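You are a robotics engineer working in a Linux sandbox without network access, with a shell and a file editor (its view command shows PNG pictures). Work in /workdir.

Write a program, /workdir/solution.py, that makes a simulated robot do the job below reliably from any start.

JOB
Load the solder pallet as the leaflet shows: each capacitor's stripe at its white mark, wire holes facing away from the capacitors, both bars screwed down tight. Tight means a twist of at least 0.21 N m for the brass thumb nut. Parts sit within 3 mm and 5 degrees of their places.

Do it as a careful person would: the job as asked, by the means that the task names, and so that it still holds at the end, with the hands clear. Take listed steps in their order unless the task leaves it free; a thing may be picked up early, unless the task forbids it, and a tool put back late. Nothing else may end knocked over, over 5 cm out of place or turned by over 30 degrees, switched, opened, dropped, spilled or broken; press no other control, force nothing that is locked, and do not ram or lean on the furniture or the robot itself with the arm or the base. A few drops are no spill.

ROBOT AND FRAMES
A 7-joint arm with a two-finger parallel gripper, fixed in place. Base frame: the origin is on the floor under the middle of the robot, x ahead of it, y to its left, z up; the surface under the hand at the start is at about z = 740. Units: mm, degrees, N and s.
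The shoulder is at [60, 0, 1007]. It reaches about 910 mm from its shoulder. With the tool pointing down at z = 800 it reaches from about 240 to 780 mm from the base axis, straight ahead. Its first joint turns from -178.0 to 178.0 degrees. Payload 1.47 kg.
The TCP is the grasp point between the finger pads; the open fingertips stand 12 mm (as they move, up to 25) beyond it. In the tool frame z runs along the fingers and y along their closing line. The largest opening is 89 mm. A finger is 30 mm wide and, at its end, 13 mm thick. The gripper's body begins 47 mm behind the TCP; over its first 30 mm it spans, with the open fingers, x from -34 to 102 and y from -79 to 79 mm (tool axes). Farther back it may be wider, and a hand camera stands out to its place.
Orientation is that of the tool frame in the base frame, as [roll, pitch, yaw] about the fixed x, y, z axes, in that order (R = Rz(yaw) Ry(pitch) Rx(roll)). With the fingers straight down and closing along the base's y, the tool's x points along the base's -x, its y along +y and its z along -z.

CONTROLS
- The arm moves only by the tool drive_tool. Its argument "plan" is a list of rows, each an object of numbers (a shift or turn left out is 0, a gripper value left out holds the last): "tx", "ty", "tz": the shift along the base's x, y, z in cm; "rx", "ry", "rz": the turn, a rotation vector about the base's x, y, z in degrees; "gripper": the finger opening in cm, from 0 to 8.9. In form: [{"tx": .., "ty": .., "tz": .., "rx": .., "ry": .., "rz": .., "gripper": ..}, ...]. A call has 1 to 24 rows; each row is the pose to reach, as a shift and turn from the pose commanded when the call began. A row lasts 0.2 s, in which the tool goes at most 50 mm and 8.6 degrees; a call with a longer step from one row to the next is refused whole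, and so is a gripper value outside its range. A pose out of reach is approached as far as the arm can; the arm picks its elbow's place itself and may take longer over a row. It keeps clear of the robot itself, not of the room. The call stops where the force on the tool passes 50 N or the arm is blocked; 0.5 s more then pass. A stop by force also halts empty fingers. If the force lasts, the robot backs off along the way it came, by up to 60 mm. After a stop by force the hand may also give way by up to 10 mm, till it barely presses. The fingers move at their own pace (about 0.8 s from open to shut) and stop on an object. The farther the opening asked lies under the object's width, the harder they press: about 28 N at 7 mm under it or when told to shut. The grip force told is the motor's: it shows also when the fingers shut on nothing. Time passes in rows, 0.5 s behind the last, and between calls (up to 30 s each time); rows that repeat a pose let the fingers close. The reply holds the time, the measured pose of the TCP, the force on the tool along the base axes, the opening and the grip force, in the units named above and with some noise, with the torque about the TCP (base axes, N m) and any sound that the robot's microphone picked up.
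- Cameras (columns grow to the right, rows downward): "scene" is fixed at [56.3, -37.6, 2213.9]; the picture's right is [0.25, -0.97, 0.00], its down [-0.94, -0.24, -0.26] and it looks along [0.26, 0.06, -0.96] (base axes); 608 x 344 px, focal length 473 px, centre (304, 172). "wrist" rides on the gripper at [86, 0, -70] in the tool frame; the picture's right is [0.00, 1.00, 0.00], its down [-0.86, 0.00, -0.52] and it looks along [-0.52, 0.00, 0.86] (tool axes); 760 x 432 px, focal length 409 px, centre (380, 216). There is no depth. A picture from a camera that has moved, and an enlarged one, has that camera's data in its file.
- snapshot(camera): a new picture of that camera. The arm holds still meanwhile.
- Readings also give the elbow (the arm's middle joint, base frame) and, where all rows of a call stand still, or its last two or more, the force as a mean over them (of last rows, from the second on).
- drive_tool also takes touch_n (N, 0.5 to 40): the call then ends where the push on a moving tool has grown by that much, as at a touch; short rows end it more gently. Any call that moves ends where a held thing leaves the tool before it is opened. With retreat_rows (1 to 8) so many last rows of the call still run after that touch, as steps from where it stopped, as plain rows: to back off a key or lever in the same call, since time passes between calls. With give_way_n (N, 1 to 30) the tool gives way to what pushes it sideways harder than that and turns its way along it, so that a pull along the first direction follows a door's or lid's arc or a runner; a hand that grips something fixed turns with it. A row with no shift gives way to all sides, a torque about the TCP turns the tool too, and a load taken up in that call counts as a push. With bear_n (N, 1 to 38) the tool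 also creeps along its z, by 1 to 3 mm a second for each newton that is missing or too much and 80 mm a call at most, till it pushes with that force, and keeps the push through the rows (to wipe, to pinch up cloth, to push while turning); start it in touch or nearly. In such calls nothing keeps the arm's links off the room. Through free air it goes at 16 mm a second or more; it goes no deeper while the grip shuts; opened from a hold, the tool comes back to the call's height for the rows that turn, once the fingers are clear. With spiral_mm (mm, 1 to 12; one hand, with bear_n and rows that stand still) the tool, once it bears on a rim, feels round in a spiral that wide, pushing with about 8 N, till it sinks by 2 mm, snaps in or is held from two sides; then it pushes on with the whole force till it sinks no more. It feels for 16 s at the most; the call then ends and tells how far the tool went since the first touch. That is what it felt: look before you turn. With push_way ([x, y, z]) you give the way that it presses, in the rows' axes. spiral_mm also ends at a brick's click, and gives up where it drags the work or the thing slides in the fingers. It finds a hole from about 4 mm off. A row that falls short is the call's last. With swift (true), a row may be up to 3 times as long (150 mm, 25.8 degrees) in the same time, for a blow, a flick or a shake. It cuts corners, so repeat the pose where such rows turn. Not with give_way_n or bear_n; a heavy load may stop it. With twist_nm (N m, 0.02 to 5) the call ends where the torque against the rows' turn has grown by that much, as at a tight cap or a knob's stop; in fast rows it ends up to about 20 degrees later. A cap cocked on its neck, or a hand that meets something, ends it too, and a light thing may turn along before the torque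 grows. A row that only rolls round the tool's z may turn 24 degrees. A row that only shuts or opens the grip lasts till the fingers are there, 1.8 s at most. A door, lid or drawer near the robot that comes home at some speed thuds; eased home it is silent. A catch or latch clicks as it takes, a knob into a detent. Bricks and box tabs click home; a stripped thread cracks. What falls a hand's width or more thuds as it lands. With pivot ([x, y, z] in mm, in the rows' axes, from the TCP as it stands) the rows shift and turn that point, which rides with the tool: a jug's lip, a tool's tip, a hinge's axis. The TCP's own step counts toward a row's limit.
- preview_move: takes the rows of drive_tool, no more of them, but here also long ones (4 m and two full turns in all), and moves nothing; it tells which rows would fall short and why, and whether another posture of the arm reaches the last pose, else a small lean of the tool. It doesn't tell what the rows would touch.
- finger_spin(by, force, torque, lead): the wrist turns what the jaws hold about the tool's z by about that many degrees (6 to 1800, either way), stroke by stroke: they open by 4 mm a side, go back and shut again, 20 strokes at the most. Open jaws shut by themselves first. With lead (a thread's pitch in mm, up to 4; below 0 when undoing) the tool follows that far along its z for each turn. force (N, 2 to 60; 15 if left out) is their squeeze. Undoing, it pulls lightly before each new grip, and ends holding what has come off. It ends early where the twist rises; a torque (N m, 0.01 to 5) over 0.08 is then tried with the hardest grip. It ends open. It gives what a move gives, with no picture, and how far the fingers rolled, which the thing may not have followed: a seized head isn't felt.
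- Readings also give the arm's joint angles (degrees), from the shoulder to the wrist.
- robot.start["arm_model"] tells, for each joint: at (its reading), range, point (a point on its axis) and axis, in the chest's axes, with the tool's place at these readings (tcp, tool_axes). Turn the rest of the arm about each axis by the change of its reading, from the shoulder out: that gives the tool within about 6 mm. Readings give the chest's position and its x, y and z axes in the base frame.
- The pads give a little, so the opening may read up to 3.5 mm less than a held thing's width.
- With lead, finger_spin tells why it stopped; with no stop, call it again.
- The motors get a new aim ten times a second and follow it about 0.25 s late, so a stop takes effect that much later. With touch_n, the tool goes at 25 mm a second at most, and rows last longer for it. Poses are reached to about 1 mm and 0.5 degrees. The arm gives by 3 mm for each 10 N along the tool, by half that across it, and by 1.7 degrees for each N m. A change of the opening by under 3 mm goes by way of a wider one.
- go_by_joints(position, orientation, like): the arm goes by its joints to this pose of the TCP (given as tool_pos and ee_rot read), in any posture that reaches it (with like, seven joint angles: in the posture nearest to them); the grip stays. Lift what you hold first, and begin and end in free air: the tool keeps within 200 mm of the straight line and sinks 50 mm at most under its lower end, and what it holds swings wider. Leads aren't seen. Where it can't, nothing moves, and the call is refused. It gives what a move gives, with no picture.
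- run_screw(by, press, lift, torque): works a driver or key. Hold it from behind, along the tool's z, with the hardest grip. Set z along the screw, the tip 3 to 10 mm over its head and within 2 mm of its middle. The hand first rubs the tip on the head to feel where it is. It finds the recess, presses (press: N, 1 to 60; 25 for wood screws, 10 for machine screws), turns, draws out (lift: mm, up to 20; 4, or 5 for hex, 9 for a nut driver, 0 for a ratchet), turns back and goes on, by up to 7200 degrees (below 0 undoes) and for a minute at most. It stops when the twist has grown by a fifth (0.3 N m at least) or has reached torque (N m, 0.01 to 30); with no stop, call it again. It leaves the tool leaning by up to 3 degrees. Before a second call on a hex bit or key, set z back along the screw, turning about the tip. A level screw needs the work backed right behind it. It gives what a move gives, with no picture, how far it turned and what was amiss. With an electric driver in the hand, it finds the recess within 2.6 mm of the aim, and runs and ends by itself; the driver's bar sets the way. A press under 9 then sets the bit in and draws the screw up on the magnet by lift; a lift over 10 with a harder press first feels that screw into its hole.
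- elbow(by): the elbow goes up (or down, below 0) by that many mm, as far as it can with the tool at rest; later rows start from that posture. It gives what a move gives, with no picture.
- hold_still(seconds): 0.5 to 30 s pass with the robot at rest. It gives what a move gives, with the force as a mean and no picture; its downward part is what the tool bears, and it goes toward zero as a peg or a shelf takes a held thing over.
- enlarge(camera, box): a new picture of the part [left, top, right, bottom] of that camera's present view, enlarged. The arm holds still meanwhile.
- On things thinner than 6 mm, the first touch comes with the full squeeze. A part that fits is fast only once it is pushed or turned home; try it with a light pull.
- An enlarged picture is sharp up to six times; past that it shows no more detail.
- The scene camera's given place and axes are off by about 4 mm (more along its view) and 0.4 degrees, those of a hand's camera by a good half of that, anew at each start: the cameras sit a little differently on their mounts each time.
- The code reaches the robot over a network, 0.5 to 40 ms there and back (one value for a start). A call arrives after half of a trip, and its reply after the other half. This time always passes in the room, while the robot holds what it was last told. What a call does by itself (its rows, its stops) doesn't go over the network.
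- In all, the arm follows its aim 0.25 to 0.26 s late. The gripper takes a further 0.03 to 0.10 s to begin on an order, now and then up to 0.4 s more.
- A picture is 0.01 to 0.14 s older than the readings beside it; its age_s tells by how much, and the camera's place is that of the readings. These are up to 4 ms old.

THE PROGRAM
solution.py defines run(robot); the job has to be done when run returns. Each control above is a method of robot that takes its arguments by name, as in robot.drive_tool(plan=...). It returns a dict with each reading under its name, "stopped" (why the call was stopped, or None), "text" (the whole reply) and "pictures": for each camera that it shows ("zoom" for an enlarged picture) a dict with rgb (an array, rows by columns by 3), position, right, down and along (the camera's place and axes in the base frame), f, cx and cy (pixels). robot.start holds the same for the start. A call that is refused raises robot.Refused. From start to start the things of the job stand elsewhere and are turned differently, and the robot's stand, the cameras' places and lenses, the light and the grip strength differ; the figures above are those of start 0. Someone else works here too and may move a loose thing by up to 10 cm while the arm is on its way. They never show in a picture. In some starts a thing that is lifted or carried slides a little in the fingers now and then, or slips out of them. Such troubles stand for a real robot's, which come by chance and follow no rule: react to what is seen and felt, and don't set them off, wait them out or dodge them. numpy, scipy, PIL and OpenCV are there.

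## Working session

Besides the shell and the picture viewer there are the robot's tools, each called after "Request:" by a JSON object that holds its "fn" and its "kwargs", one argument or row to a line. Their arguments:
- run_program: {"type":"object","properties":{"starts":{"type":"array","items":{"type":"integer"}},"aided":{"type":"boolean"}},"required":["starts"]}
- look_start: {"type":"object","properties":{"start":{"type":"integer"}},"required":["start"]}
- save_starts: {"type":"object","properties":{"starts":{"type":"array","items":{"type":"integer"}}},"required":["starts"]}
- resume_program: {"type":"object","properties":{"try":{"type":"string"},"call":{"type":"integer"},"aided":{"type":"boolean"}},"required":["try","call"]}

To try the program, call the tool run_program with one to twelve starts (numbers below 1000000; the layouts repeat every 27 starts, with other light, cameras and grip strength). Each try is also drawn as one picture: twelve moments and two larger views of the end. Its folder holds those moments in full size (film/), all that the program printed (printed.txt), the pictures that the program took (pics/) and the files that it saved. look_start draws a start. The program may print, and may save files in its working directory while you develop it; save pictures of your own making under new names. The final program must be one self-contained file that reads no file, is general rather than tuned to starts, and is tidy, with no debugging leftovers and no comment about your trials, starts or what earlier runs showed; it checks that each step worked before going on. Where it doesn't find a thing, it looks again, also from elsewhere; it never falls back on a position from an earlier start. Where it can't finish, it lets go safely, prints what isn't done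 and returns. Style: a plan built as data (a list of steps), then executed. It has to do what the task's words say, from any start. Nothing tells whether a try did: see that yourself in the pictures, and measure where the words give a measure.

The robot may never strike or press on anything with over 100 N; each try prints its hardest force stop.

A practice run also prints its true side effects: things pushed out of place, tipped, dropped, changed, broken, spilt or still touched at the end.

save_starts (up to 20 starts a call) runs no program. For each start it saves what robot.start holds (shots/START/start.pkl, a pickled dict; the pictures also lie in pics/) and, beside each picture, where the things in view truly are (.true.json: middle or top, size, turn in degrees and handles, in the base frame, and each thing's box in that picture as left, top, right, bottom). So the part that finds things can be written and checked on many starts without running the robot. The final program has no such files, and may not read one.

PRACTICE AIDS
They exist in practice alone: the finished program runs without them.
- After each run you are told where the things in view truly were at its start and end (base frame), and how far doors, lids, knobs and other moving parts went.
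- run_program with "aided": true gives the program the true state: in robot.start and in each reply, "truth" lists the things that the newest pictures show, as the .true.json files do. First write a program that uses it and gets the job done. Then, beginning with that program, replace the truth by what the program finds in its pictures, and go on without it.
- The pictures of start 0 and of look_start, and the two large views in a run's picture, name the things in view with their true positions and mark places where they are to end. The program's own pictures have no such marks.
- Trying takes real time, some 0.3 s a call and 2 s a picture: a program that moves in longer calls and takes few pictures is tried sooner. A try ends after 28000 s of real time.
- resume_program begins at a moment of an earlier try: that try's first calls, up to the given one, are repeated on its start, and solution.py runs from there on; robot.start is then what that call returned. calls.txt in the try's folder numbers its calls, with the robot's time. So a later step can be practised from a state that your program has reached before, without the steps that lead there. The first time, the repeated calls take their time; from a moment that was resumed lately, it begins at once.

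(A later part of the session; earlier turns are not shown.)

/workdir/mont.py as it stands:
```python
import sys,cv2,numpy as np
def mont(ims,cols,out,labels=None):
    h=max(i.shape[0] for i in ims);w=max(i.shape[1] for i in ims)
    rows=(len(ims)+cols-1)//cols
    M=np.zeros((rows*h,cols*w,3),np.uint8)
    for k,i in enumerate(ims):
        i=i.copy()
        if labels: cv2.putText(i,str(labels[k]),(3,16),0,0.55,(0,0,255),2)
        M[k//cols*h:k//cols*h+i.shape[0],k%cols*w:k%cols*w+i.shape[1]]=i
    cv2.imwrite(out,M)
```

```bash
cd /workdir && export OMP_NUM_THREADS=1 OPENBLAS_NUM_THREADS=1; python build.py final && python chk.py | grep -v "unused local"; wc -l solution.py; grep -n "debug\|log(\|open(\|truth\|import" solution.py; awk 'length>120' solution.py | wc -l; cp solution.py final_041.py; cp -r src src_041; cat src/30_arm.py src/40_pilot.py; df -h . | tail -1
```

```text
2161 lines
unused {'run'}
unused methods set()
2161 solution.py
6:from collections import namedtuple
7:from contextlib import suppress
8:from functools import lru_cache
9:from itertools import product
11:import cv2
12:import numpy as np
13:from scipy.ndimage import gaussian_filter1d
14:from scipy.optimize import least_squares
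15:from scipy.spatial import ConvexHull
16:from scipy.spatial.transform import Rotation
713:    slope = gaussian_filter1d(np.log(light + 0.2 * picture.grey.mean()), 4, order=1, mode="wrap")
0


# ---------------------------------------------------------------- the arm

def tool_pose(position, heading, swing=(0, 0, 0)):
    """The tool pointing down with its camera's side towards heading, then swung by a rotation vector."""
    return shift(*position) @ spin(swing) @ turn("z", heading) @ turn("x", 180)


def heading_and_swing(pose):
    swing = unit(np.cross(-UP, pose[:3, 2])) * (180 - lean_of(pose))
    return bearing((spin(-swing) @ pose)[:3, 0]), swing


def outward(point):
    return unit((point - SHOULDER) * [1, 1, 0])


def radius_of(point):
    return norm((point - SHOULDER)[:2])


def at_radius(point, radius):
    """The point moved towards or away from the shoulder's axis."""
    return point + (radius - radius_of(point)) * outward(point)


def posture(tools):
    """The joint angles that reach these tool poses with the elbow up, and the wrist's place from the shoulder."""
    along, upper, lower = tools[..., :3, 2], 297.7, 351.2
    forearm = flange = tools[..., :3, 3] - 247 * along - SHOULDER
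    for _ in range(4):
        aside = unit(forearm - along * dot(forearm, along))
        wrist = flange - 76 * aside
        out, span = unit(wrist * [1, 1, 0]), np.sqrt(dot(wrist, wrist))
        rise = np.arcsin(wrist[..., 2:] / span)
        at_shoulder, at_wrist = (np.arccos(((span ** 2 + a * a - b * b) / (2 * span * a)).clip(-1, 1))
                                 for a, b in ((upper, lower), (lower, upper)))
        pitch = rise - at_wrist - np.radians(12.75)
        forearm = out * np.cos(pitch) + UP * np.sin(pitch)
    hinge, second = unit(np.cross(forearm, along)), 79.85 - np.degrees(rise + at_shoulder)
    joints = [angle_about(UP, np.array([1, 0, 0]), out), second, 0 * second, 90 - np.degrees(pitch) - second,
              angle_about(forearm, np.cross(UP, out), hinge), angle_about(hinge, forearm, along),
              angle_about(along, aside, tools[..., :3, 0])]
    return np.concatenate(joints, -1), wrist


def strain(tools, leeway=0):
    """What each tool pose costs the arm; infinite if the wrist is too far out, on the robot or nearly straight."""
    joints, wrist = posture(tools)
    span, bend, roll = np.linalg.norm(wrist, axis=-1), joints[..., 5], abs(joints[..., 6])
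    flange = tools[..., :3, 3] - 247 * tools[..., :3, 2] - SHOULDER
    possible = ((span < 642 + leeway / 5) & (np.linalg.norm(flange[..., :2], axis=-1) > 195 - leeway)
                & (joints[..., 3] < 178 + leeway / 5) & (abs(joints[..., 4]) < 110 + leeway) & (bend > 15 - leeway / 3))
    cost = (np.interp(span, (620, 637, 642), (0, 2, 6)) + np.interp(bend, (15, 26), (3, 0))
            + np.interp(roll, (150, 180), (0, 2)))
    return np.where(possible, cost, np.inf)


def in_reach(tools, leeway=0):
    return np.isfinite(strain(tools, leeway))


def easiest_heading(pose):
    """The heading at which the last joint would stand in the middle of its range."""
    out = bearing(pose[:3, 3] - SHOULDER)
    return out + wrap(heading_and_swing(pose)[0] + posture(pose)[0][6] - out)


def rows_for(poses, start, gap=None):
    rows, turned = [], np.zeros(3)
    for pose in poses:
        short = turn_between(start, pose)
        turned = min(short, short - 360 * unit(short), key=lambda vector: norm(vector - turned))
        values = [*(pose[:3, 3] - start[:3, 3]) / 10, *turned]
        rows.append(dict(zip(("tx", "ty", "tz", "rx", "ry", "rz"), map(float, values))))
        if gap is not None:
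            rows[-1]["gripper"] = float(np.clip(gap, 0, 89)) / 10
    return rows


class Arm:
    """The robot's controls, with the newest readings."""

    def __init__(self, robot):
        self.robot, self.fell_short = robot, False
        self.note(robot.start)

    def note(self, reply):
        self.joints, self.gap = reply["joint angles"], reply["finger_gap"]
        self.tool = shift(*reply["tool_pos"])
        self.tool[:3, :3] = Rotation.from_euler("xyz", reply["ee_rot"], degrees=True).as_matrix()

    def call(self, control, **arguments):
        try:
            reply = getattr(self.robot, control)(**arguments)
        except self.robot.Refused as refusal:
            raise Trouble(f"{control} was refused: {refusal}") from refusal
        if "tool_pos" in reply and "joint angles" in reply:
            self.note(reply)
        debug_call(self, control, arguments, reply)  # debug
        return reply

    def drive(self, poses, gap=None, **how):
        """Drives through the poses; gives the reason if it was stopped on the way."""
        start = self.tool
        while poses:
            chunk, poses = poses[:24], poses[24:]
            stopped = self.call("drive_tool", plan=rows_for(chunk, start, gap), **how)["stopped"]
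            if stopped:
                return stopped
            start = chunk[-1]
        return None

    def route(self, goals, step=45.0, turn_step=7.5, dwell=0):
        """Poses on straight lines through the goals, turning the way that the last joint allows."""
        poses, start = [], self.tool
        heading, swing = heading_and_swing(start)
        free = easiest_heading(start) - self.joints[6]
        heading = free + wrap(heading - free)
        for goal in goals:
            new_heading, new_swing = heading_and_swing(goal)
            new_heading = heading + wrap(new_heading - heading)
            easiest = easiest_heading(goal)
            if abs(new_heading - easiest) > 182:
                new_heading = easiest + wrap(new_heading - easiest)
            way, turning, swinging = goal[:3, 3] - start[:3, 3], new_heading - heading, new_swing - swing
            count = int(max(norm(way) / step, np.hypot(turning, norm(swinging)) / turn_step)) + 1
            poses += [tool_pose(start[:3, 3] + t * way, heading + t * turning, swing + t * swinging)
                      for t in (np.arange(1, count + 1 + dwell) / count).clip(0, 1)]
            start, heading, swing = goal, new_heading, new_swing
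        return poses

    def move(self, *goals, gap=None, rest=3, step=45.0):
        poses = self.route(goals, step, dwell=1)
        stopped = self.drive(poses + poses[-1:] * (rest - 1), gap)
        if stopped:
            raise Trouble(f"the arm was {stopped}")
        self.fell_short = norm(self.tool[:3, 3] - goals[-1][:3, 3]) > 12 or norm(turn_between(self.tool, goals[-1])) > 6
        if self.fell_short:
            raise Trouble("the arm fell short")

    def is_contorted(self):
        return self.fell_short or abs(self.joints[2]) > 70 or abs(self.joints[4]) > 130 or self.joints[5] < 3

    def swing_to(self, tool):
        """Goes by the joints to a tool pose, in the plain posture."""
        self.call("go_by_joints", position=tool[:3, 3].tolist(), like=posture(tool)[0].tolist(),
                  orientation=Rotation.from_matrix(tool[:3, :3]).as_euler("xyz", degrees=True).tolist())

    def unwind(self):
        """Draws the hand up and back as far as it goes, then brings the joints into their plain posture if it can."""
        point = at_radius(self.tool[:3, 3], 420) * [1, 1, 0] + (TABLE_Z + 280) * UP
        for goal in (self.tool[:3, 3] + np.clip(point[2] - self.tool[2, 3], 0, 110) * UP, point):
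            way = goal - self.tool[:3, 3]
            self.drive([shift(*part * way) @ self.tool for part in np.linspace(0, 1, int(norm(way) / 40) + 2)[1:]])
        heading, self.fell_short = bearing(outward(point)), False
        try:
            self.swing_to(tool_pose(point, heading))
        except Trouble:  # a held part may not swing wide; with the upper arm nearly upright, it hardly stirs
            log("  UNWIND REFUSED")  # debug
            home = tool_pose(at_radius(point, 460), heading)
            self.drive(self.route([home], 30))
            with suppress(Trouble):
                self.call("elbow", by=300)
                self.swing_to(home)

    def settle(self, goal, within=0.35):
        """Corrects the position that the last move left; small turns would only stir the joints."""
        for _ in range(5):
            miss = goal[:3, 3] - self.tool[:3, 3]
            if norm(miss * [1, 1, 0.4]) < within:
                break
            self.drive([shift(*miss) @ self.tool] * 3)

    def feel(self, way, force, step=1.5):
        """Shifts the tool slowly; tells whether a touch ended the move."""
        parts = np.linspace(0, 1, int(norm(way) / step) + 2)[1:]
        return self.drive([shift(*part * way) @ self.tool for part in parts], touch_n=force) is not None

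    def set_gap(self, gap):
        self.drive([self.tool] * 2, gap)

    def reaches(self, *goals):
        poses = self.route(goals, 200, 40)
        return len(poses) > 24 or "would fall short" not in self.call("preview_move", plan=rows_for(poses, self.tool))


# ---------------------------------------------------------------- getting about

FLIGHT_LEVELS = TABLE_Z + np.array([56.0, 84.0, 120.0, 180.0, 280.0])
RIGHTINGS = ((0, []), (40, [(300, 600)]), (80, [(450, 450)]))  # a cost, and the radii at which the hand is righted

Hold = namedtuple("Hold", "thing pose width")  # the part's pose in the tool's frame


def ways_between(starts, goal, points):
    """Ways across, over the first poses and on to over a goal, the lowest and straightest first."""
    def righted(pose, bounds):
        position = at_radius(pose[:3, 3], np.clip(radius_of(pose[:3, 3]), *bounds))
        return tool_pose(position, heading_and_swing(pose)[0])

    start = starts[-1]
    halfway, ahead = (start + goal)[:3, 3] / 2, outward(start[:3, 3]) + outward(goal[:3, 3])
    past_robot = radius_of(halfway) < 250 and norm(ahead) < 1.6
    bypass = [tool_pose(SHOULDER * [1, 1, 0] + 380 * unit(ahead) + halfway[2] * UP, bearing(ahead))] * past_robot
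    choices = sorted(product(FLIGHT_LEVELS, RIGHTINGS, RIGHTINGS), key=lambda item: item[0] + item[1][0] + item[2][0])
    for level, (_, first), (_, last) in choices:
        stops = [*starts, *(righted(start, bounds) for bounds in first), *bypass,
                 *(righted(goal, bounds) for bounds in last), goal]
        yield [shift(z=max(0, level - carry(stop, points)[:, 2].min())) @ stop for stop in stops]


class Pilot:
    """Takes the hand, and what it holds, from place to place."""

    def __init__(self, robot):
        self.arm = Arm(robot)
        self.eye = Eye(self.arm)
        self.scene = Scene()
        self.hold = None

    def outline(self, gap):
        """Points on the hand, as it is and opened to gap, and on what it holds; in the tool's frame."""
        points = [hand_points(min(opening, 30), opening) for opening in {self.arm.gap, gap or self.arm.gap}]
        if self.hold:
            points.append(carry(self.hold.pose, self.hold.thing.kind.shape.points[::3]))
        return np.vstack(points)

    def travel(self, goal, gap=None, keep_clear=False):
        """Goes up, across and down to a pose by a low way that is clear; with keep_clear it may stay higher."""
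        arm, points = self.arm, self.outline(gap)
        heights = cv2.dilate(self.scene.heights(self.hold and self.hold.thing), np.ones((21, 21))) + 10
        heights = np.maximum(heights, FLIGHT_LEVELS[0] - 3)

        def is_clear(poses):
            placed = np.array([carry(pose, points) for pose in poses])
            return (placed[..., 2] > heights_at(heights, placed)).all()

        if arm.is_contorted():
            arm.unwind()
        for _ in range(20 * keep_clear):
            if not is_clear([goal]):
                goal = shift(z=8) @ goal
        way, least, starts, here = None, np.inf, [arm.tool], arm.tool[:3, 3]
        if self.hold and self.scene.inland(here) < 75:  # a part is not carried along the table's edge
            starts.append(shift(*self.scene.drawn_inland(here, 110) - here) @ arm.tool)
            log("  INLAND", brief(starts[0]), brief(starts[1]))  # debug
        for stops in ways_between(starts, goal, points):
            across = np.array(arm.route(stops, 12)[len(arm.route(stops[:1], 12)) - 1:])
            unreached = (~in_reach(across, 10)).sum()
            if unreached < least and is_clear(across):
                way, least = stops, unreached
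            if least == 0:
                break
        if way is None:
            log("  no way", brief(arm.tool), brief(goal))  # debug
            raise Trouble("there is no clear way for the hand")
        if least: log("  UNREACHED", least, brief(arm.tool), brief(goal))  # debug
        strayed, step = abs(arm.joints[2]) > 30, 30 if self.hold else 45
        if (strayed or gap is not None) and norm(way[0] - arm.tool) > 1:
            arm.move(way[0], rest=1, step=step)
        if strayed:
            arm.call("elbow", by=300)
        distinct = [pose for pose, after in zip(way, way[1:] + [goal]) if norm(pose - after) > 0.01]
        arm.move(*distinct, goal, gap=gap, step=step)

    def look_from(self, tool):
        self.travel(tool, 89, keep_clear=True)
        return self.eye.look()

    def view(self, point, distance, heading, straight_down=False):
        return self.look_from(self.eye.pose_to_see(np.asarray(point, float), distance, heading, straight_down))
/dev/vda        252G   11G   72G  13% /
```

Request:
{"fn": "run_program", "kwargs": {
  "starts": [253,254,255,256,257,258,259,260,261,262,263,264]
}}

```text
start 253: the program ran to its end; ended at 1371 s after 678 calls; force stops 0; side effects: none; picture: runs/041_start253/film.png
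truly, at the start (base frame, mm): small circuit board middle [334.0, -287.0, 753.0], turned -89.0 degrees; small circuit board middle [474.0, -288.0, 753.0], turned -80.0 degrees; small circuit board middle [440.0, -125.0, 753.0], turned -103.0 degrees; blue power relay middle [290.0, 551.0, 755.0], turned -98.0 degrees; blue power relay middle [644.0, 304.0, 755.0], turned 84.0 degrees; black power relay middle [418.0, 559.0, 755.0], turned 23.0 degrees; black power relay middle [540.0, 563.0, 755.0], turned -107.0 degrees; capacitor middle [553.0, 411.0, 767.0], turned -70.0 degrees; capacitor middle [492.0, 411.0, 767.0], turned -125.0 degrees; capacitor middle [407.0, 421.0, 767.0], turned 91.0 degrees; capacitor middle [322.0, 424.0, 767.0], turned 122.0 degrees; terminal block middle [281.0, 334.0, 750.0], turned 106.0 degrees; terminal block middle [653.0, 380.0, 750.0], turned 177.0 degrees; terminal block middle [649.0, 136.0, 750.0], turned -143.0 degrees; terminal block middle [275.0, 251.0, 750.0], turned -105.0 degrees; hold-down bar middle [705.0, -210.0, 746.0], turned 1.0 degrees
truly, at the end (base frame, mm): small circuit board middle [371.0, 51.0, 764.0], turned -90.0 degrees; small circuit board middle [483.0, 52.0, 764.0], turned -90.0 degrees; small circuit board middle [370.0, 189.0, 764.0], turned -90.0 degrees; small circuit board middle [483.0, 189.0, 764.0], turned -90.0 degrees; blue power relay middle [483.0, 90.0, 768.0], turned 90.0 degrees; blue power relay middle [484.0, 227.0, 768.0], turned -90.0 degrees; black power relay middle [370.0, 226.0, 768.0], turned -90.0 degrees; black power relay middle [370.0, 88.0, 768.0], turned 90.0 degrees; capacitor middle [389.0, 150.0, 768.0], turned -91.0 degrees; capacitor middle [501.0, 150.0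, 768.0], turned -90.0 degrees; capacitor middle [501.0, 13.0, 768.0], turned -89.0 degrees; capacitor middle [389.0, 11.0, 768.0], turned -90.0 degrees; terminal block middle [345.0, 150.0, 763.0], turned -90.0 degrees; terminal block middle [346.0, 12.0, 763.0], turned -90.0 degrees; terminal block middle [458.0, 13.0, 763.0], turned -90.0 degrees; terminal block middle [458.0, 150.0, 763.0], turned -90.0 degrees

start 254: the program ran to its end; ended at 1202 s after 583 calls; force stops 0; side effects: none; picture: runs/041_start254/film.png
truly, at the start (base frame, mm): small circuit board middle [313.0, -507.0, 753.0], turned -76.0 degrees; small circuit board middle [328.0, -303.0, 753.0], turned -100.0 degrees; small circuit board middle [442.0, -422.0, 753.0], turned -94.0 degrees; small circuit board middle [444.0, -271.0, 753.0], turned -80.0 degrees; blue power relay middle [285.0, 398.0, 755.0], turned -115.0 degrees; blue power relay middle [573.0, 397.0, 755.0], turned 85.0 degrees; black power relay middle [353.0, 335.0, 767.0], turned -179.0 degrees; black power relay middle [412.0, 256.0, 767.0], turned -94.0 degrees; capacitor middle [579.0, 134.0, 755.0], turned -87.0 degrees; capacitor middle [534.0, 310.0, 767.0], turned 3.0 degrees; capacitor middle [501.0, 263.0, 767.0], turned -71.0 degrees; capacitor middle [364.0, 199.0, 767.0], turned 127.0 degrees; terminal block middle [264.0, 153.0, 750.0], turned -38.0 degrees; terminal block middle [621.0, 132.0, 750.0], turned -13.0 degrees; terminal block middle [357.0, 415.0, 750.0], turned -47.0 degrees; terminal block middle [671.0, -95.0, 750.0], turned 18.0 degrees
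truly, at the end (base frame, mm): small circuit board middle [372.0, -98.0, 764.0], turned -90.0 degrees; small circuit board middle [483.0, -98.0, 764.0], turned -90.0 degrees; small circuit board middle [371.0, 39.0, 764.0], turned -90.0 degrees; small circuit board middle [483.0, 39.0, 764.0], turned -90.0 degrees; blue power relay middle [483.0, -60.0, 768.0], turned 90.0 degrees; blue power relay middle [483.0, 77.0, 768.0], turned -90.0 degrees; black power relay middle [372.0, -60.0, 768.0], turned -90.0 degrees; black power relay middle [371.0, 78.0, 768.0], turned 90.0 degrees; capacitor middle [502.0, 0.0, 768.0], turned -90.0 degrees; capacitor middle [390.0, -137.0, 768.0], turned -90.0 degrees; capacitor middle [390.0, 1.0, 768.0], turned -90.0 degrees; capacitor middle [502.0, -137.0, 768.0], turned -90.0 degrees; terminal block middle [459.0, -1.0, 763.0], turned -90.0 degrees; terminal block middle [347.0, 0.0, 763.0], turned -90.0 degrees; terminal block middle [347.0, -137.0, 763.0], turned -90.0 degrees; terminal block middle [459.0, -137.0, 763.0], turned -90.0 degrees

start 255: the program ran to its end; ended at 1407 s after 679 calls; force stops 0; side effects: none; picture: runs/041_start255/film.png
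truly, at the start (base frame, mm): small circuit board middle [371.0, -313.0, 753.0], turned -89.0 degrees; small circuit board middle [388.0, -171.0, 753.0], turned -87.0 degrees; small circuit board middle [480.0, -323.0, 753.0], turned -94.0 degrees; small circuit board middle [498.0, -172.0, 753.0], turned -83.0 degrees; blue power relay middle [456.0, 529.0, 755.0], turned 146.0 degrees; blue power relay middle [590.0, 524.0, 755.0], turned 150.0 degrees; black power relay middle [379.0, 508.0, 755.0], turned -20.0 degrees; black power relay middle [627.0, 289.0, 767.0], turned 71.0 degrees; capacitor middle [596.0, 356.0, 767.0], turned 28.0 degrees; capacitor middle [546.0, 358.0, 767.0], turned -126.0 degrees; capacitor middle [458.0, 302.0, 767.0], turned -159.0 degrees; capacitor middle [334.0, 297.0, 755.0], turned 98.0 degrees; terminal block middle [442.0, 420.0, 762.0], turned -152.0 degrees; terminal block middle [699.0, 294.0, 750.0], turned 138.0 degrees; terminal block middle [321.0, 251.0, 750.0], turned -47.0 degrees; terminal block middle [699.0, 191.0, 750.0], turned -74.0 degrees
truly, at the end (base frame, mm): small circuit board middle [422.0, 1.0, 764.0], turned -90.0 degrees; small circuit board middle [533.0, 1.0, 764.0], turned -90.0 degrees; small circuit board middle [422.0, 138.0, 764.0], turned -90.0 degrees; small circuit board middle [533.0, 139.0, 764.0], turned -90.0 degrees; blue power relay middle [533.0, 39.0, 768.0], turned -90.0 degrees; blue power relay middle [534.0, 178.0, 768.0], turned -90.0 degrees; black power relay middle [422.0, 39.0, 768.0], turned 89.0 degrees; black power relay middle [422.0, 177.0, 768.0], turned -90.0 degrees; capacitor middle [439.0, -38.0, 768.0], turned -91.0 degrees; capacitor middle [440.0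, 100.0, 768.0], turned -90.0 degrees; capacitor middle [551.0, 101.0, 768.0], turned -89.0 degrees; capacitor middle [551.0, -38.0, 768.0], turned -90.0 degrees; terminal block middle [397.0, -38.0, 763.0], turned -90.0 degrees; terminal block middle [397.0, 99.0, 763.0], turned -91.0 degrees; terminal block middle [509.0, 101.0, 763.0], turned -90.0 degrees; terminal block middle [508.0, -39.0, 763.0], turned -90.0 degrees

start 256: the program ran to its end; ended at 1252 s after 582 calls; force stops 0; side effects: none; picture: runs/041_start256/film.png
truly, at the start (base frame, mm): small circuit board middle [371.0, -490.0, 753.0], turned 79.0 degrees; small circuit board middle [382.0, -335.0, 753.0], turned -77.0 degrees; small circuit board middle [508.0, -510.0, 753.0], turned -87.0 degrees; small circuit board middle [501.0, -316.0, 753.0], turned -90.0 degrees; blue power relay middle [389.0, 373.0, 755.0], turned 43.0 degrees; blue power relay middle [705.0, 75.0, 755.0], turned -41.0 degrees; black power relay middle [451.0, 284.0, 767.0], turned -180.0 degrees; black power relay middle [510.0, 353.0, 755.0], turned -93.0 degrees; capacitor middle [583.0, 281.0, 767.0], turned -105.0 degrees; capacitor middle [560.0, 209.0, 767.0], turned 12.0 degrees; capacitor middle [510.0, 198.0, 767.0], turned 155.0 degrees; capacitor middle [420.0, 142.0, 767.0], turned -92.0 degrees; terminal block middle [309.0, 206.0, 750.0], turned -85.0 degrees; terminal block middle [686.0, 300.0, 750.0], turned 13.0 degrees; terminal block middle [613.0, 350.0, 750.0], turned -51.0 degrees; terminal block middle [488.0, 153.0, 762.0], turned -72.0 degrees
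truly, at the end (base frame, mm): small circuit board middle [421.0, -11.0, 764.0], turned -90.0 degrees; small circuit board middle [533.0, -149.0, 764.0], turned -90.0 degrees; small circuit board middle [421.0, -148.0, 764.0], turned -90.0 degrees; small circuit board middle [533.0, -11.0, 764.0], turned -90.0 degrees; blue power relay middle [534.0, -111.0, 768.0], turned -90.0 degrees; blue power relay middle [533.0, 27.0, 768.0], turned 90.0 degrees; black power relay middle [422.0, 27.0, 768.0], turned 90.0 degrees; black power relay middle [421.0, -110.0, 768.0], turned 90.0 degrees; capacitor middle [439.0, -187.0, 768.0], turned -91.0 degrees; capacitor middle [440.0, -50.0, 768.0], turned -88.0 degrees; capacitor middle [551.0, -188.0, 768.0], turned -91.0 degrees; capacitor middle [552.0, -50.0, 768.0], turned -90.0 degrees; terminal block middle [508.0, -188.0, 763.0], turned -90.0 degrees; terminal block middle [397.0, -49.0, 763.0], turned -90.0 degrees; terminal block middle [396.0, -187.0, 763.0], turned -90.0 degrees; terminal block middle [509.0, -50.0, 763.0], turned -90.0 degrees

start 257: the program ran to its end; ended at 1351 s after 556 calls; force stops 0; side effects: none; picture: runs/041_start257/film.png
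truly, at the start (base frame, mm): small circuit board middle [419.0, -461.0, 753.0], turned -77.0 degrees; small circuit board middle [422.0, -288.0, 753.0], turned -102.0 degrees; small circuit board middle [536.0, -425.0, 753.0], turned -95.0 degrees; small circuit board middle [543.0, -272.0, 753.0], turned -92.0 degrees; blue power relay middle [463.0, 404.0, 755.0], turned -13.0 degrees; blue power relay middle [365.0, 179.0, 755.0], turned 29.0 degrees; black power relay middle [677.0, 398.0, 755.0], turned 66.0 degrees; black power relay middle [669.0, 332.0, 767.0], turned -180.0 degrees; capacitor middle [614.0, 260.0, 767.0], turned 140.0 degrees; capacitor middle [540.0, 180.0, 767.0], turned -77.0 degrees; capacitor middle [517.0, 259.0, 767.0], turned -30.0 degrees; capacitor middle [456.0, 258.0, 767.0], turned -100.0 degrees; terminal block middle [759.0, 311.0, 750.0], turned 96.0 degrees; terminal block middle [741.0, -70.0, 750.0], turned 159.0 degrees; terminal block middle [690.0, 63.0, 750.0], turned -71.0 degrees; terminal block middle [577.0, 392.0, 750.0], turned 161.0 degrees
truly, at the end (base frame, mm): small circuit board middle [471.0, -98.0, 764.0], turned -90.0 degrees; small circuit board middle [583.0, -98.0, 764.0], turned -90.0 degrees; small circuit board middle [471.0, 40.0, 764.0], turned -90.0 degrees; small circuit board middle [583.0, 39.0, 764.0], turned -90.0 degrees; blue power relay middle [583.0, -60.0, 768.0], turned 90.0 degrees; blue power relay middle [584.0, 77.0, 768.0], turned -91.0 degrees; black power relay middle [471.0, -60.0, 768.0], turned -90.0 degrees; black power relay middle [471.0, 78.0, 768.0], turned -90.0 degrees; capacitor middle [498.0, 33.0, 764.0], turned 162.0 degrees; capacitor middle [601.0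, 0.0, 768.0], turned -90.0 degrees; capacitor middle [601.0, -137.0, 768.0], turned -90.0 degrees; capacitor middle [485.0, -2.0, 768.0], turned -69.0 degrees; terminal block middle [759.0, 311.0, 750.0], turned 96.0 degrees; terminal block middle [577.0, 392.0, 750.0], turned 161.0 degrees; hold-down bar middle [686.0, -351.0, 746.0], turned -6.0 degrees; hold-down bar middle [624.0, -361.0, 746.0], turned -5.0 degrees
Stopped: no capacitor could be put on the near right board.
Not done: put a capacitor on the near right board; put a terminal block on the far left board; put a terminal block on the far right board; put a terminal block on the near left board; put a terminal block on the near right board; check the parts on the boards; put a bar on the left posts; put a bar on the right posts; put a thumb nut on the left stud; screw down the nut on the left stud; put a thumb nut on the right stud; screw down the nut on the right stud; check the parts beside the bars; take the hand away.

start 258: the program ran to its end; ended at 1851 s after 967 calls; force stops 0; side effects: none; picture: runs/041_start258/film.png
truly, at the start (base frame, mm): small circuit board middle [410.0, -271.0, 753.0], turned 93.0 degrees; small circuit board middle [411.0, -117.0, 753.0], turned -89.0 degrees; small circuit board middle [551.0, -270.0, 753.0], turned -94.0 degrees; small circuit board middle [538.0, -115.0, 753.0], turned -92.0 degrees; blue power relay middle [395.0, 553.0, 755.0], turned -60.0 degrees; blue power relay middle [706.0, 234.0, 755.0], turned -164.0 degrees; black power relay middle [784.0, 395.0, 755.0], turned -85.0 degrees; black power relay middle [742.0, 330.0, 755.0], turned -129.0 degrees; capacitor middle [629.0, 403.0, 767.0], turned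 -110.0 degrees; capacitor middle [597.0, 349.0, 767.0], turned -49.0 degrees; capacitor middle [455.0, 414.0, 767.0], turned -136.0 degrees; capacitor middle [411.0, 371.0, 767.0], turned 66.0 degrees; terminal block middle [474.0, 582.0, 750.0], turned 171.0 degrees; terminal block middle [554.0, 326.0, 762.0], turned -115.0 degrees; terminal block middle [422.0, 283.0, 747.0], turned 179.0 degrees; terminal block middle [590.0, 567.0, 750.0], turned 142.0 degrees
truly, at the end (base frame, mm): small circuit board middle [471.0, 52.0, 764.0], turned -90.0 degrees; small circuit board middle [582.0, 51.0, 764.0], turned -90.0 degrees; small circuit board middle [471.0, 190.0, 764.0], turned -90.0 degrees; small circuit board middle [583.0, 190.0, 764.0], turned -90.0 degrees; blue power relay middle [583.0, 89.0, 768.0], turned 90.0 degrees; blue power relay middle [583.0, 228.0, 768.0], turned 90.0 degrees; black power relay middle [472.0, 90.0, 768.0], turned -90.0 degrees; black power relay middle [471.0, 228.0, 768.0], turned 90.0 degrees; capacitor middle [489.0, 150.0, 768.0], turned -89.0 degrees; capacitor middle [602.0, 151.0, 768.0], turned -90.0 degrees; capacitor middle [490.0, 13.0, 768.0], turned -90.0 degrees; capacitor middle [601.0, 12.0, 768.0], turned -90.0 degrees; terminal block middle [447.0, 151.0, 763.0], turned -90.0 degrees; terminal block middle [559.0, 151.0, 763.0], turned -90.0 degrees; terminal block middle [447.0, 13.0, 763.0], turned -90.0 degrees; terminal block middle [558.0, 12.0, 763.0], turned -89.0 degrees

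start 259: the program ran to its end; ended at 1299 s after 605 calls; force stops 0; side effects: none; picture: runs/041_start259/film.png
truly, at the start (base frame, mm): small circuit board middle [338.0, -393.0, 753.0], turned -93.0 degrees; small circuit board middle [444.0, -404.0, 753.0], turned -90.0 degrees; small circuit board middle [432.0, -249.0, 753.0], turned -98.0 degrees; blue power relay middle [280.0, 452.0, 755.0], turned -23.0 degrees; blue power relay middle [653.0, 429.0, 755.0], turned 120.0 degrees; black power relay middle [401.0, 384.0, 767.0], turned -180.0 degrees; black power relay middle [671.0, 277.0, 755.0], turned -30.0 degrees; capacitor middle [527.0, 262.0, 767.0], turned -142.0 degrees; capacitor middle [492.0, 311.0, 767.0], turned -125.0 degrees; capacitor middle [460.0, 256.0, 767.0], turned -115.0 degrees; capacitor middle [358.0, 223.0, 767.0], turned -76.0 degrees; terminal block middle [497.0, 447.0, 750.0], turned 176.0 degrees; terminal block middle [581.0, -33.0, 750.0], turned 118.0 degrees; terminal block middle [268.0, 363.0, 750.0], turned -147.0 degrees; terminal block middle [289.0, 231.0, 750.0], turned 129.0 degrees; hold-down bar middle [619.0, -306.0, 746.0], turned -15.0 degrees
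truly, at the end (base frame, mm): small circuit board middle [371.0, 89.0, 764.0], turned -90.0 degrees; small circuit board middle [483.0, 89.0, 764.0], turned -90.0 degrees; small circuit board middle [370.0, -49.0, 764.0], turned -90.0 degrees; small circuit board middle [483.0, -49.0, 764.0], turned -90.0 degrees; blue power relay middle [483.0, 127.0, 768.0], turned 89.0 degrees; blue power relay middle [484.0, -11.0, 768.0], turned -91.0 degrees; black power relay middle [370.0, -11.0, 768.0], turned 89.0 degrees; black power relay middle [372.0, 128.0, 768.0], turned 90.0 degrees; capacitor middle [389.0, 51.0, 768.0], turned -91.0 degrees; capacitor middle [388.0, -89.0, 768.0], turned -90.0 degrees; capacitor middle [501.0, -89.0, 768.0], turned -90.0 degrees; capacitor middle [501.0, 50.0, 768.0], turned -90.0 degrees; terminal block middle [345.0, -88.0, 763.0], turned -90.0 degrees; terminal block middle [458.0, 50.0, 763.0], turned -90.0 degrees; terminal block middle [346.0, 51.0, 763.0], turned -90.0 degrees; terminal block middle [458.0, -88.0, 763.0], turned -90.0 degrees

start 260: the program ran to its end; ended at 1525 s after 783 calls; force stops 0; side effects: none; picture: runs/041_start260/film.png
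truly, at the start (base frame, mm): small circuit board middle [287.0, -417.0, 753.0], turned -91.0 degrees; small circuit board middle [265.0, -269.0, 753.0], turned -100.0 degrees; small circuit board middle [399.0, -428.0, 753.0], turned -79.0 degrees; small circuit board middle [382.0, -265.0, 753.0], turned -81.0 degrees; blue power relay middle [461.0, 407.0, 755.0], turned -103.0 degrees; blue power relay middle [502.0, 328.0, 767.0], turned 107.0 degrees; black power relay middle [531.0, 404.0, 755.0], turned 165.0 degrees; black power relay middle [626.0, 281.0, 755.0], turned 163.0 degrees; capacitor middle [604.0, 216.0, 755.0], turned 18.0 degrees; capacitor middle [438.0, 278.0, 767.0], turned 76.0 degrees; capacitor middle [379.0, 280.0, 767.0], turned 12.0 degrees; capacitor middle [321.0, 261.0, 767.0], turned -100.0 degrees; terminal block middle [620.0, 78.0, 750.0], turned -152.0 degrees; terminal block middle [351.0, 421.0, 750.0], turned -108.0 degrees; terminal block middle [215.0, 45.0, 750.0], turned -95.0 degrees; terminal block middle [228.0, 378.0, 750.0], turned -180.0 degrees
truly, at the end (base frame, mm): small circuit board middle [321.0, 39.0, 764.0], turned -90.0 degrees; small circuit board middle [433.0, -99.0, 764.0], turned -90.0 degrees; small circuit board middle [321.0, -100.0, 764.0], turned -90.0 degrees; small circuit board middle [433.0, 39.0, 764.0], turned -90.0 degrees; blue power relay middle [432.0, -62.0, 768.0], turned 90.0 degrees; blue power relay middle [432.0, 77.0, 768.0], turned -90.0 degrees; black power relay middle [321.0, -62.0, 768.0], turned -90.0 degrees; black power relay middle [321.0, 77.0, 768.0], turned -90.0 degrees; capacitor middle [339.0, -139.0, 768.0], turned -90.0 degrees; capacitor middle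 [338.0, 0.0, 768.0], turned -91.0 degrees; capacitor middle [450.0, -138.0, 768.0], turned -89.0 degrees; capacitor middle [451.0, -1.0, 768.0], turned -90.0 degrees; terminal block middle [408.0, -138.0, 763.0], turned -90.0 degrees; terminal block middle [296.0, -139.0, 763.0], turned -90.0 degrees; terminal block middle [408.0, -1.0, 763.0], turned -90.0 degrees; terminal block middle [295.0, 1.0, 763.0], turned -90.0 degrees

start 261: the program ran to its end; ended at 1537 s after 748 calls; force stops 0; side effects: none; picture: runs/041_start261/film.png
truly, at the start (base frame, mm): small circuit board middle [370.0, -408.0, 753.0], turned -70.0 degrees; small circuit board middle [375.0, -143.0, 753.0], turned 1.0 degrees; small circuit board middle [491.0, -357.0, 753.0], turned -95.0 degrees; small circuit board middle [492.0, -170.0, 753.0], turned -87.0 degrees; blue power relay middle [517.0, 520.0, 755.0], turned -93.0 degrees; blue power relay middle [585.0, 440.0, 767.0], turned 89.0 degrees; black power relay middle [435.0, 520.0, 755.0], turned 21.0 degrees; black power relay middle [706.0, 400.0, 755.0], turned 91.0 degrees; capacitor middle [597.0, 356.0, 767.0], turned -69.0 degrees; capacitor middle [527.0, 297.0, 767.0], turned 94.0 degrees; capacitor middle [443.0, 355.0, 767.0], turned 167.0 degrees; capacitor middle [320.0, 341.0, 755.0], turned -104.0 degrees; terminal block middle [732.0, 311.0, 750.0], turned -7.0 degrees; terminal block middle [608.0, 402.0, 762.0], turned -1.0 degrees; terminal block middle [419.0, 299.0, 762.0], turned -20.0 degrees; terminal block middle [608.0, 499.0, 750.0], turned -52.0 degrees
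truly, at the end (base frame, mm): small circuit board middle [421.0, 2.0, 764.0], turned -90.0 degrees; small circuit board middle [532.0, 2.0, 764.0], turned -90.0 degrees; small circuit board middle [421.0, 139.0, 764.0], turned -90.0 degrees; small circuit board middle [533.0, 139.0, 764.0], turned -90.0 degrees; blue power relay middle [532.0, 40.0, 768.0], turned 90.0 degrees; blue power relay middle [533.0, 177.0, 768.0], turned -90.0 degrees; black power relay middle [422.0, 40.0, 768.0], turned -90.0 degrees; black power relay middle [421.0, 176.0, 768.0], turned -90.0 degrees; capacitor middle [439.0, 100.0, 768.0], turned -90.0 degrees; capacitor middle [551.0, 100.0, 768.0], turned -90.0 degrees; capacitor middle [550.0, -37.0, 768.0], turned -89.0 degrees; capacitor middle [439.0, -37.0, 768.0], turned -90.0 degrees; terminal block middle [507.0, -37.0, 763.0], turned -90.0 degrees; terminal block middle [396.0, 99.0, 763.0], turned -90.0 degrees; terminal block middle [508.0, 100.0, 763.0], turned -90.0 degrees; terminal block middle [397.0, -37.0, 763.0], turned -90.0 degrees

start 262: the program ran to its end; ended at 1375 s after 660 calls; force stops 0; side effects: none; picture: runs/041_start262/film.png
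truly, at the start (base frame, mm): small circuit board middle [435.0, -326.0, 753.0], turned -104.0 degrees; small circuit board middle [417.0, -149.0, 753.0], turned -171.0 degrees; small circuit board middle [564.0, -350.0, 753.0], turned 97.0 degrees; small circuit board middle [557.0, -180.0, 753.0], turned -87.0 degrees; blue power relay middle [365.0, 322.0, 755.0], turned 13.0 degrees; blue power relay middle [711.0, 511.0, 755.0], turned -102.0 degrees; black power relay middle [647.0, 523.0, 755.0], turned -8.0 degrees; black power relay middle [790.0, 405.0, 755.0], turned 140.0 degrees; capacitor middle [607.0, 348.0, 767.0], turned 42.0 degrees; capacitor middle [583.0, 284.0, 767.0], turned 56.0 degrees; capacitor middle [527.0, 351.0, 767.0], turned -32.0 degrees; capacitor middle [437.0, 350.0, 767.0], turned 14.0 degrees; terminal block middle [467.0, 437.0, 762.0], turned -1.0 degrees; terminal block middle [425.0, 277.0, 762.0], turned -176.0 degrees; terminal block middle [741.0, 238.0, 750.0], turned 132.0 degrees; terminal block middle [746.0, 171.0, 750.0], turned 27.0 degrees
truly, at the end (base frame, mm): small circuit board middle [471.0, 140.0, 764.0], turned -90.0 degrees; small circuit board middle [583.0, 139.0, 764.0], turned -90.0 degrees; small circuit board middle [471.0, 1.0, 764.0], turned -90.0 degrees; small circuit board middle [583.0, 1.0, 764.0], turned -90.0 degrees; blue power relay middle [583.0, 178.0, 768.0], turned -90.0 degrees; blue power relay middle [584.0, 39.0, 768.0], turned 90.0 degrees; black power relay middle [471.0, 40.0, 768.0], turned 90.0 degrees; black power relay middle [471.0, 178.0, 768.0], turned -90.0 degrees; capacitor middle [489.0, 101.0, 768.0], turned -89.0 degrees; capacitor middle [601.0, 100.0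, 768.0], turned -90.0 degrees; capacitor middle [601.0, -38.0, 768.0], turned -90.0 degrees; capacitor middle [489.0, -38.0, 768.0], turned -90.0 degrees; terminal block middle [445.0, -37.0, 763.0], turned -90.0 degrees; terminal block middle [558.0, 101.0, 763.0], turned -90.0 degrees; terminal block middle [447.0, 101.0, 763.0], turned -90.0 degrees; terminal block middle [559.0, -38.0, 763.0], turned -90.0 degrees

start 263: the program ran to its end; ended at 1403 s after 691 calls; force stops 0; side effects: none; picture: runs/041_start263/film.png
truly, at the start (base frame, mm): small circuit board middle [366.0, -356.0, 753.0], turned -82.0 degrees; small circuit board middle [376.0, -173.0, 753.0], turned -79.0 degrees; small circuit board middle [485.0, -332.0, 753.0], turned -96.0 degrees; small circuit board middle [491.0, -164.0, 753.0], turned -88.0 degrees; blue power relay middle [454.0, 509.0, 755.0], turned 17.0 degrees; blue power relay middle [622.0, 414.0, 767.0], turned -85.0 degrees; black power relay middle [713.0, 433.0, 755.0], turned -156.0 degrees; black power relay middle [628.0, 494.0, 755.0], turned 63.0 degrees; capacitor middle [594.0, 278.0, 767.0], turned 43.0 degrees; capacitor middle [559.0, 352.0, 767.0], turned -124.0 degrees; capacitor middle [405.0, 417.0, 767.0], turned 65.0 degrees; capacitor middle [345.0, 426.0, 755.0], turned 124.0 degrees; terminal block middle [318.0, 319.0, 750.0], turned -55.0 degrees; terminal block middle [434.0, 332.0, 762.0], turned -89.0 degrees; terminal block middle [657.0, 33.0, 750.0], turned 33.0 degrees; terminal block middle [692.0, 515.0, 750.0], turned -54.0 degrees
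truly, at the end (base frame, mm): small circuit board middle [421.0, 1.0, 764.0], turned -90.0 degrees; small circuit board middle [533.0, 1.0, 764.0], turned -90.0 degrees; small circuit board middle [421.0, 139.0, 764.0], turned -90.0 degrees; small circuit board middle [533.0, 138.0, 764.0], turned -90.0 degrees; blue power relay middle [534.0, 39.0, 768.0], turned -90.0 degrees; blue power relay middle [533.0, 176.0, 768.0], turned 90.0 degrees; black power relay middle [421.0, 177.0, 768.0], turned 90.0 degrees; black power relay middle [421.0, 39.0, 768.0], turned -90.0 degrees; capacitor middle [551.0, 99.0, 768.0], turned -90.0 degrees; capacitor middle [552.0, -38.0, 768.0], turned -90.0 degrees; capacitor middle [439.0, 100.0, 768.0], turned -89.0 degrees; capacitor middle [439.0, -38.0, 768.0], turned -90.0 degrees; terminal block middle [397.0, 100.0, 763.0], turned -90.0 degrees; terminal block middle [509.0, -38.0, 763.0], turned -90.0 degrees; terminal block middle [508.0, 99.0, 763.0], turned -90.0 degrees; terminal block middle [396.0, -38.0, 763.0], turned -90.0 degrees

start 264: the program ran to its end; ended at 1288 s after 624 calls; force stops 0; side effects: none; picture: runs/041_start264/film.png
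truly, at the start (base frame, mm): small circuit board middle [385.0, -417.0, 753.0], turned -85.0 degrees; small circuit board middle [363.0, -272.0, 753.0], turned 3.0 degrees; small circuit board middle [498.0, -415.0, 753.0], turned -89.0 degrees; small circuit board middle [497.0, -259.0, 753.0], turned -88.0 degrees; blue power relay middle [414.0, 257.0, 767.0], turned -159.0 degrees; blue power relay middle [745.0, 228.0, 755.0], turned -3.0 degrees; black power relay middle [461.0, 429.0, 755.0], turned -42.0 degrees; black power relay middle [616.0, 184.0, 767.0], turned 71.0 degrees; capacitor middle [639.0, 133.0, 755.0], turned -34.0 degrees; capacitor middle [568.0, 267.0, 767.0], turned -18.0 degrees; capacitor middle [470.0, 272.0, 767.0], turned 143.0 degrees; capacitor middle [436.0, 199.0, 767.0], turned 114.0 degrees; terminal block middle [327.0, 409.0, 750.0], turned 150.0 degrees; terminal block middle [328.0, 292.0, 750.0], turned -174.0 degrees; terminal block middle [566.0, 325.0, 762.0], turned 176.0 degrees; terminal block middle [655.0, 264.0, 762.0], turned 31.0 degrees
truly, at the end (base frame, mm): small circuit board middle [421.0, -99.0, 764.0], turned -90.0 degrees; small circuit board middle [533.0, -99.0, 764.0], turned -90.0 degrees; small circuit board middle [421.0, 38.0, 764.0], turned -90.0 degrees; small circuit board middle [533.0, 39.0, 764.0], turned -90.0 degrees; blue power relay middle [533.0, 77.0, 768.0], turned 90.0 degrees; blue power relay middle [534.0, -61.0, 768.0], turned 90.0 degrees; black power relay middle [420.0, -61.0, 768.0], turned 90.0 degrees; black power relay middle [421.0, 76.0, 768.0], turned -90.0 degrees; capacitor middle [551.0, 0.0, 768.0], turned -91.0 degrees; capacitor middle [440.0, -138.0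, 768.0], turned -89.0 degrees; capacitor middle [439.0, -1.0, 768.0], turned -90.0 degrees; capacitor middle [552.0, -138.0, 768.0], turned -90.0 degrees; terminal block middle [396.0, -139.0, 763.0], turned -90.0 degrees; terminal block middle [509.0, -138.0, 763.0], turned -90.0 degrees; terminal block middle [396.0, -1.0, 763.0], turned -90.0 degrees; terminal block middle [508.0, 1.0, 763.0], turned -90.0 degrees
```

```bash
cd /workdir && export OMP_NUM_THREADS=1 OPENBLAS_NUM_THREADS=1; cat t49.py t51.py; python t49.py 041; ls runs/041_start257 runs/041_start257/pics | head -20; ls runs/041_start257/pics/*.png | wc -l; sed -n 1,3p runs/041_start257/calls.txt
```

```text
# recoveries of a run without a log: the last picture before each look round
import sys,glob,json,cv2,numpy as np
from mont import mont
run=sys.argv[1]; ims=[]; labs=[]
for d in sorted(glob.glob(f'runs/{run}_start*')):
    s=int(d.split('start')[1]); fs=sorted(glob.glob(d+'/pics/*.json'),key=lambda f:int(f.split('/')[-1].split('_')[0]))[2:]
    J=[json.load(open(f)) for f in fs]
    wide=['wrist' in f and j['along'][2]<-0.995 and abs(j['position'][2]-1070)<8 for f,j in zip(fs,J)]
    ev=[i for i in range(12,len(fs)) if wide[i] and not wide[i-1]]
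    print(s,len(ev),ev)
    for i in ev:
        ims.append(cv2.resize(cv2.imread(fs[i-1][:-5]+'.png'),(300,170),interpolation=cv2.INTER_AREA)); labs.append(f'{s}:{i}')
mont(ims,6,'view/a.png',labs)
import sys,glob,json,cv2,numpy as np
from mont import mont
d=f'runs/{sys.argv[1]}_start{sys.argv[2]}'
fs=sorted(glob.glob(d+'/pics/*.png'),key=lambda f:int(f.split('/')[-1].split('_')[0]))[2:]
ks=range(int(sys.argv[3]),int(sys.argv[4]))
mont([cv2.resize(cv2.imread(fs[k]),(270,153),interpolation=cv2.INTER_AREA) for k in ks],7,'view/a.png',list(ks))
253 1 [17]
254 0 []
255 2 [34, 49]
256 0 []
257 29 [78, 84, 87, 90, 93, 96, 99, 102, 105, 108, 111, 114, 117, 120, 123, 126, 129, 132, 135, 138, 141, 144, 147, 150, 153, 156, 159, 164, 167]
258 4 [57, 121, 171, 185]
259 1 [117]
260 2 [28, 86]
261 1 [12]
262 0 []
263 3 [18, 49, 85]
264 1 [19]
runs/041_start257:
calls.txt
film
film.png
pics
printed.txt
solution.py

runs/041_start257/pics:
000_scene.json
000_scene.png
000_wrist.json
000_wrist.png
005_wrist.json
005_wrist.png
008_wrist.json
008_wrist.png
010_wrist.json
010_wrist.png
013_wrist.json
172
1 1.6 s elbow
2 7.0 s drive_tool
3 8.7 s drive_tool
```

View /workdir/runs/041_start257/film.png

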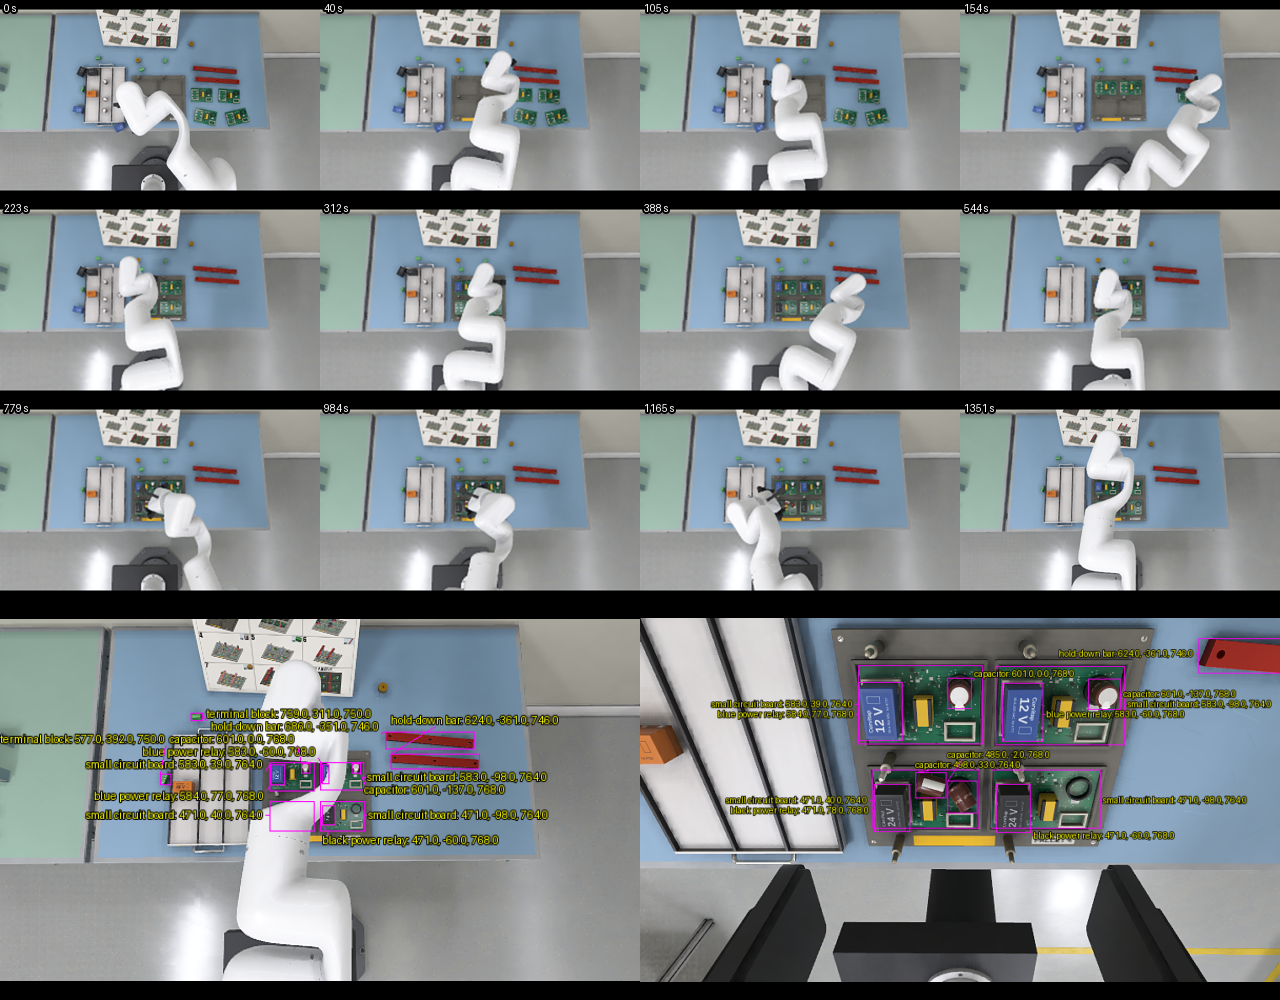

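```bash
cd /workdir && export OMP_NUM_THREADS=1 OPENBLAS_NUM_THREADS=1; python t51.py 041 257 66 101; cp view/a.png view/b.png; python t51.py 041 257 149 168; ls runs/041_start257/pics/*.png | sed -n 72,90p; sed -n 270,320p runs/041_start257/calls.txt | tr '\n' ';'
```

```text
runs/041_start257/pics/334_zoom.png
runs/041_start257/pics/341_zoom.png
runs/041_start257/pics/344_zoom.png
runs/041_start257/pics/345_wrist.png
runs/041_start257/pics/351_zoom.png
runs/041_start257/pics/353_zoom.png
runs/041_start257/pics/357_zoom.png
runs/041_start257/pics/361_zoom.png
runs/041_start257/pics/368_zoom.png
runs/041_start257/pics/373_wrist.png
runs/041_start257/pics/375_wrist.png
runs/041_start257/pics/377_zoom.png
runs/041_start257/pics/379_zoom.png
runs/041_start257/pics/382_zoom.png
runs/041_start257/pics/385_zoom.png
runs/041_start257/pics/387_wrist.png
runs/041_start257/pics/389_wrist.png
runs/041_start257/pics/392_zoom.png
runs/041_start257/pics/395_wrist.png
270 438.3 s drive_tool;271 439.4 s drive_tool;272 441.2 s drive_tool;273 441.2 s enlarge;274 445.3 s drive_tool;275 445.4 s enlarge;276 448.6 s drive_tool;277 449.7 s drive_tool;278 450.9 s drive_tool;279 452.6 s drive_tool;280 454.3 s drive_tool;281 454.4 s enlarge;282 455.5 s drive_tool;283 460.9 s drive_tool;284 461.0 s enlarge;285 461.1 s snapshot;286 462.1 s drive_tool;287 463.3 s drive_tool;288 464.4 s drive_tool;289 465.6 s drive_tool;290 466.7 s drive_tool;291 467.9 s drive_tool;292 471.2 s drive_tool;293 472.3 s drive_tool;294 474.1 s drive_tool;295 474.1 s enlarge;296 478.5 s drive_tool;297 478.6 s enlarge;298 483.3 s drive_tool;299 484.5 s drive_tool;300 485.6 s drive_tool;301 487.4 s drive_tool;302 489.2 s drive_tool;303 489.3 s enlarge;304 490.5 s drive_tool;305 494.4 s drive_tool;306 494.5 s enlarge;307 494.6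 s snapshot;308 495.6 s drive_tool;309 496.8 s drive_tool;310 499.9 s drive_tool;311 501.0 s drive_tool;312 502.8 s drive_tool;313 502.8 s enlarge;314 507.6 s drive_tool;315 507.6 s enlarge;316 513.0 s drive_tool;317 514.6 s drive_tool;318 514.6 s enlarge;319 520.8 s drive_tool;320 526.1 s drive_tool;
```

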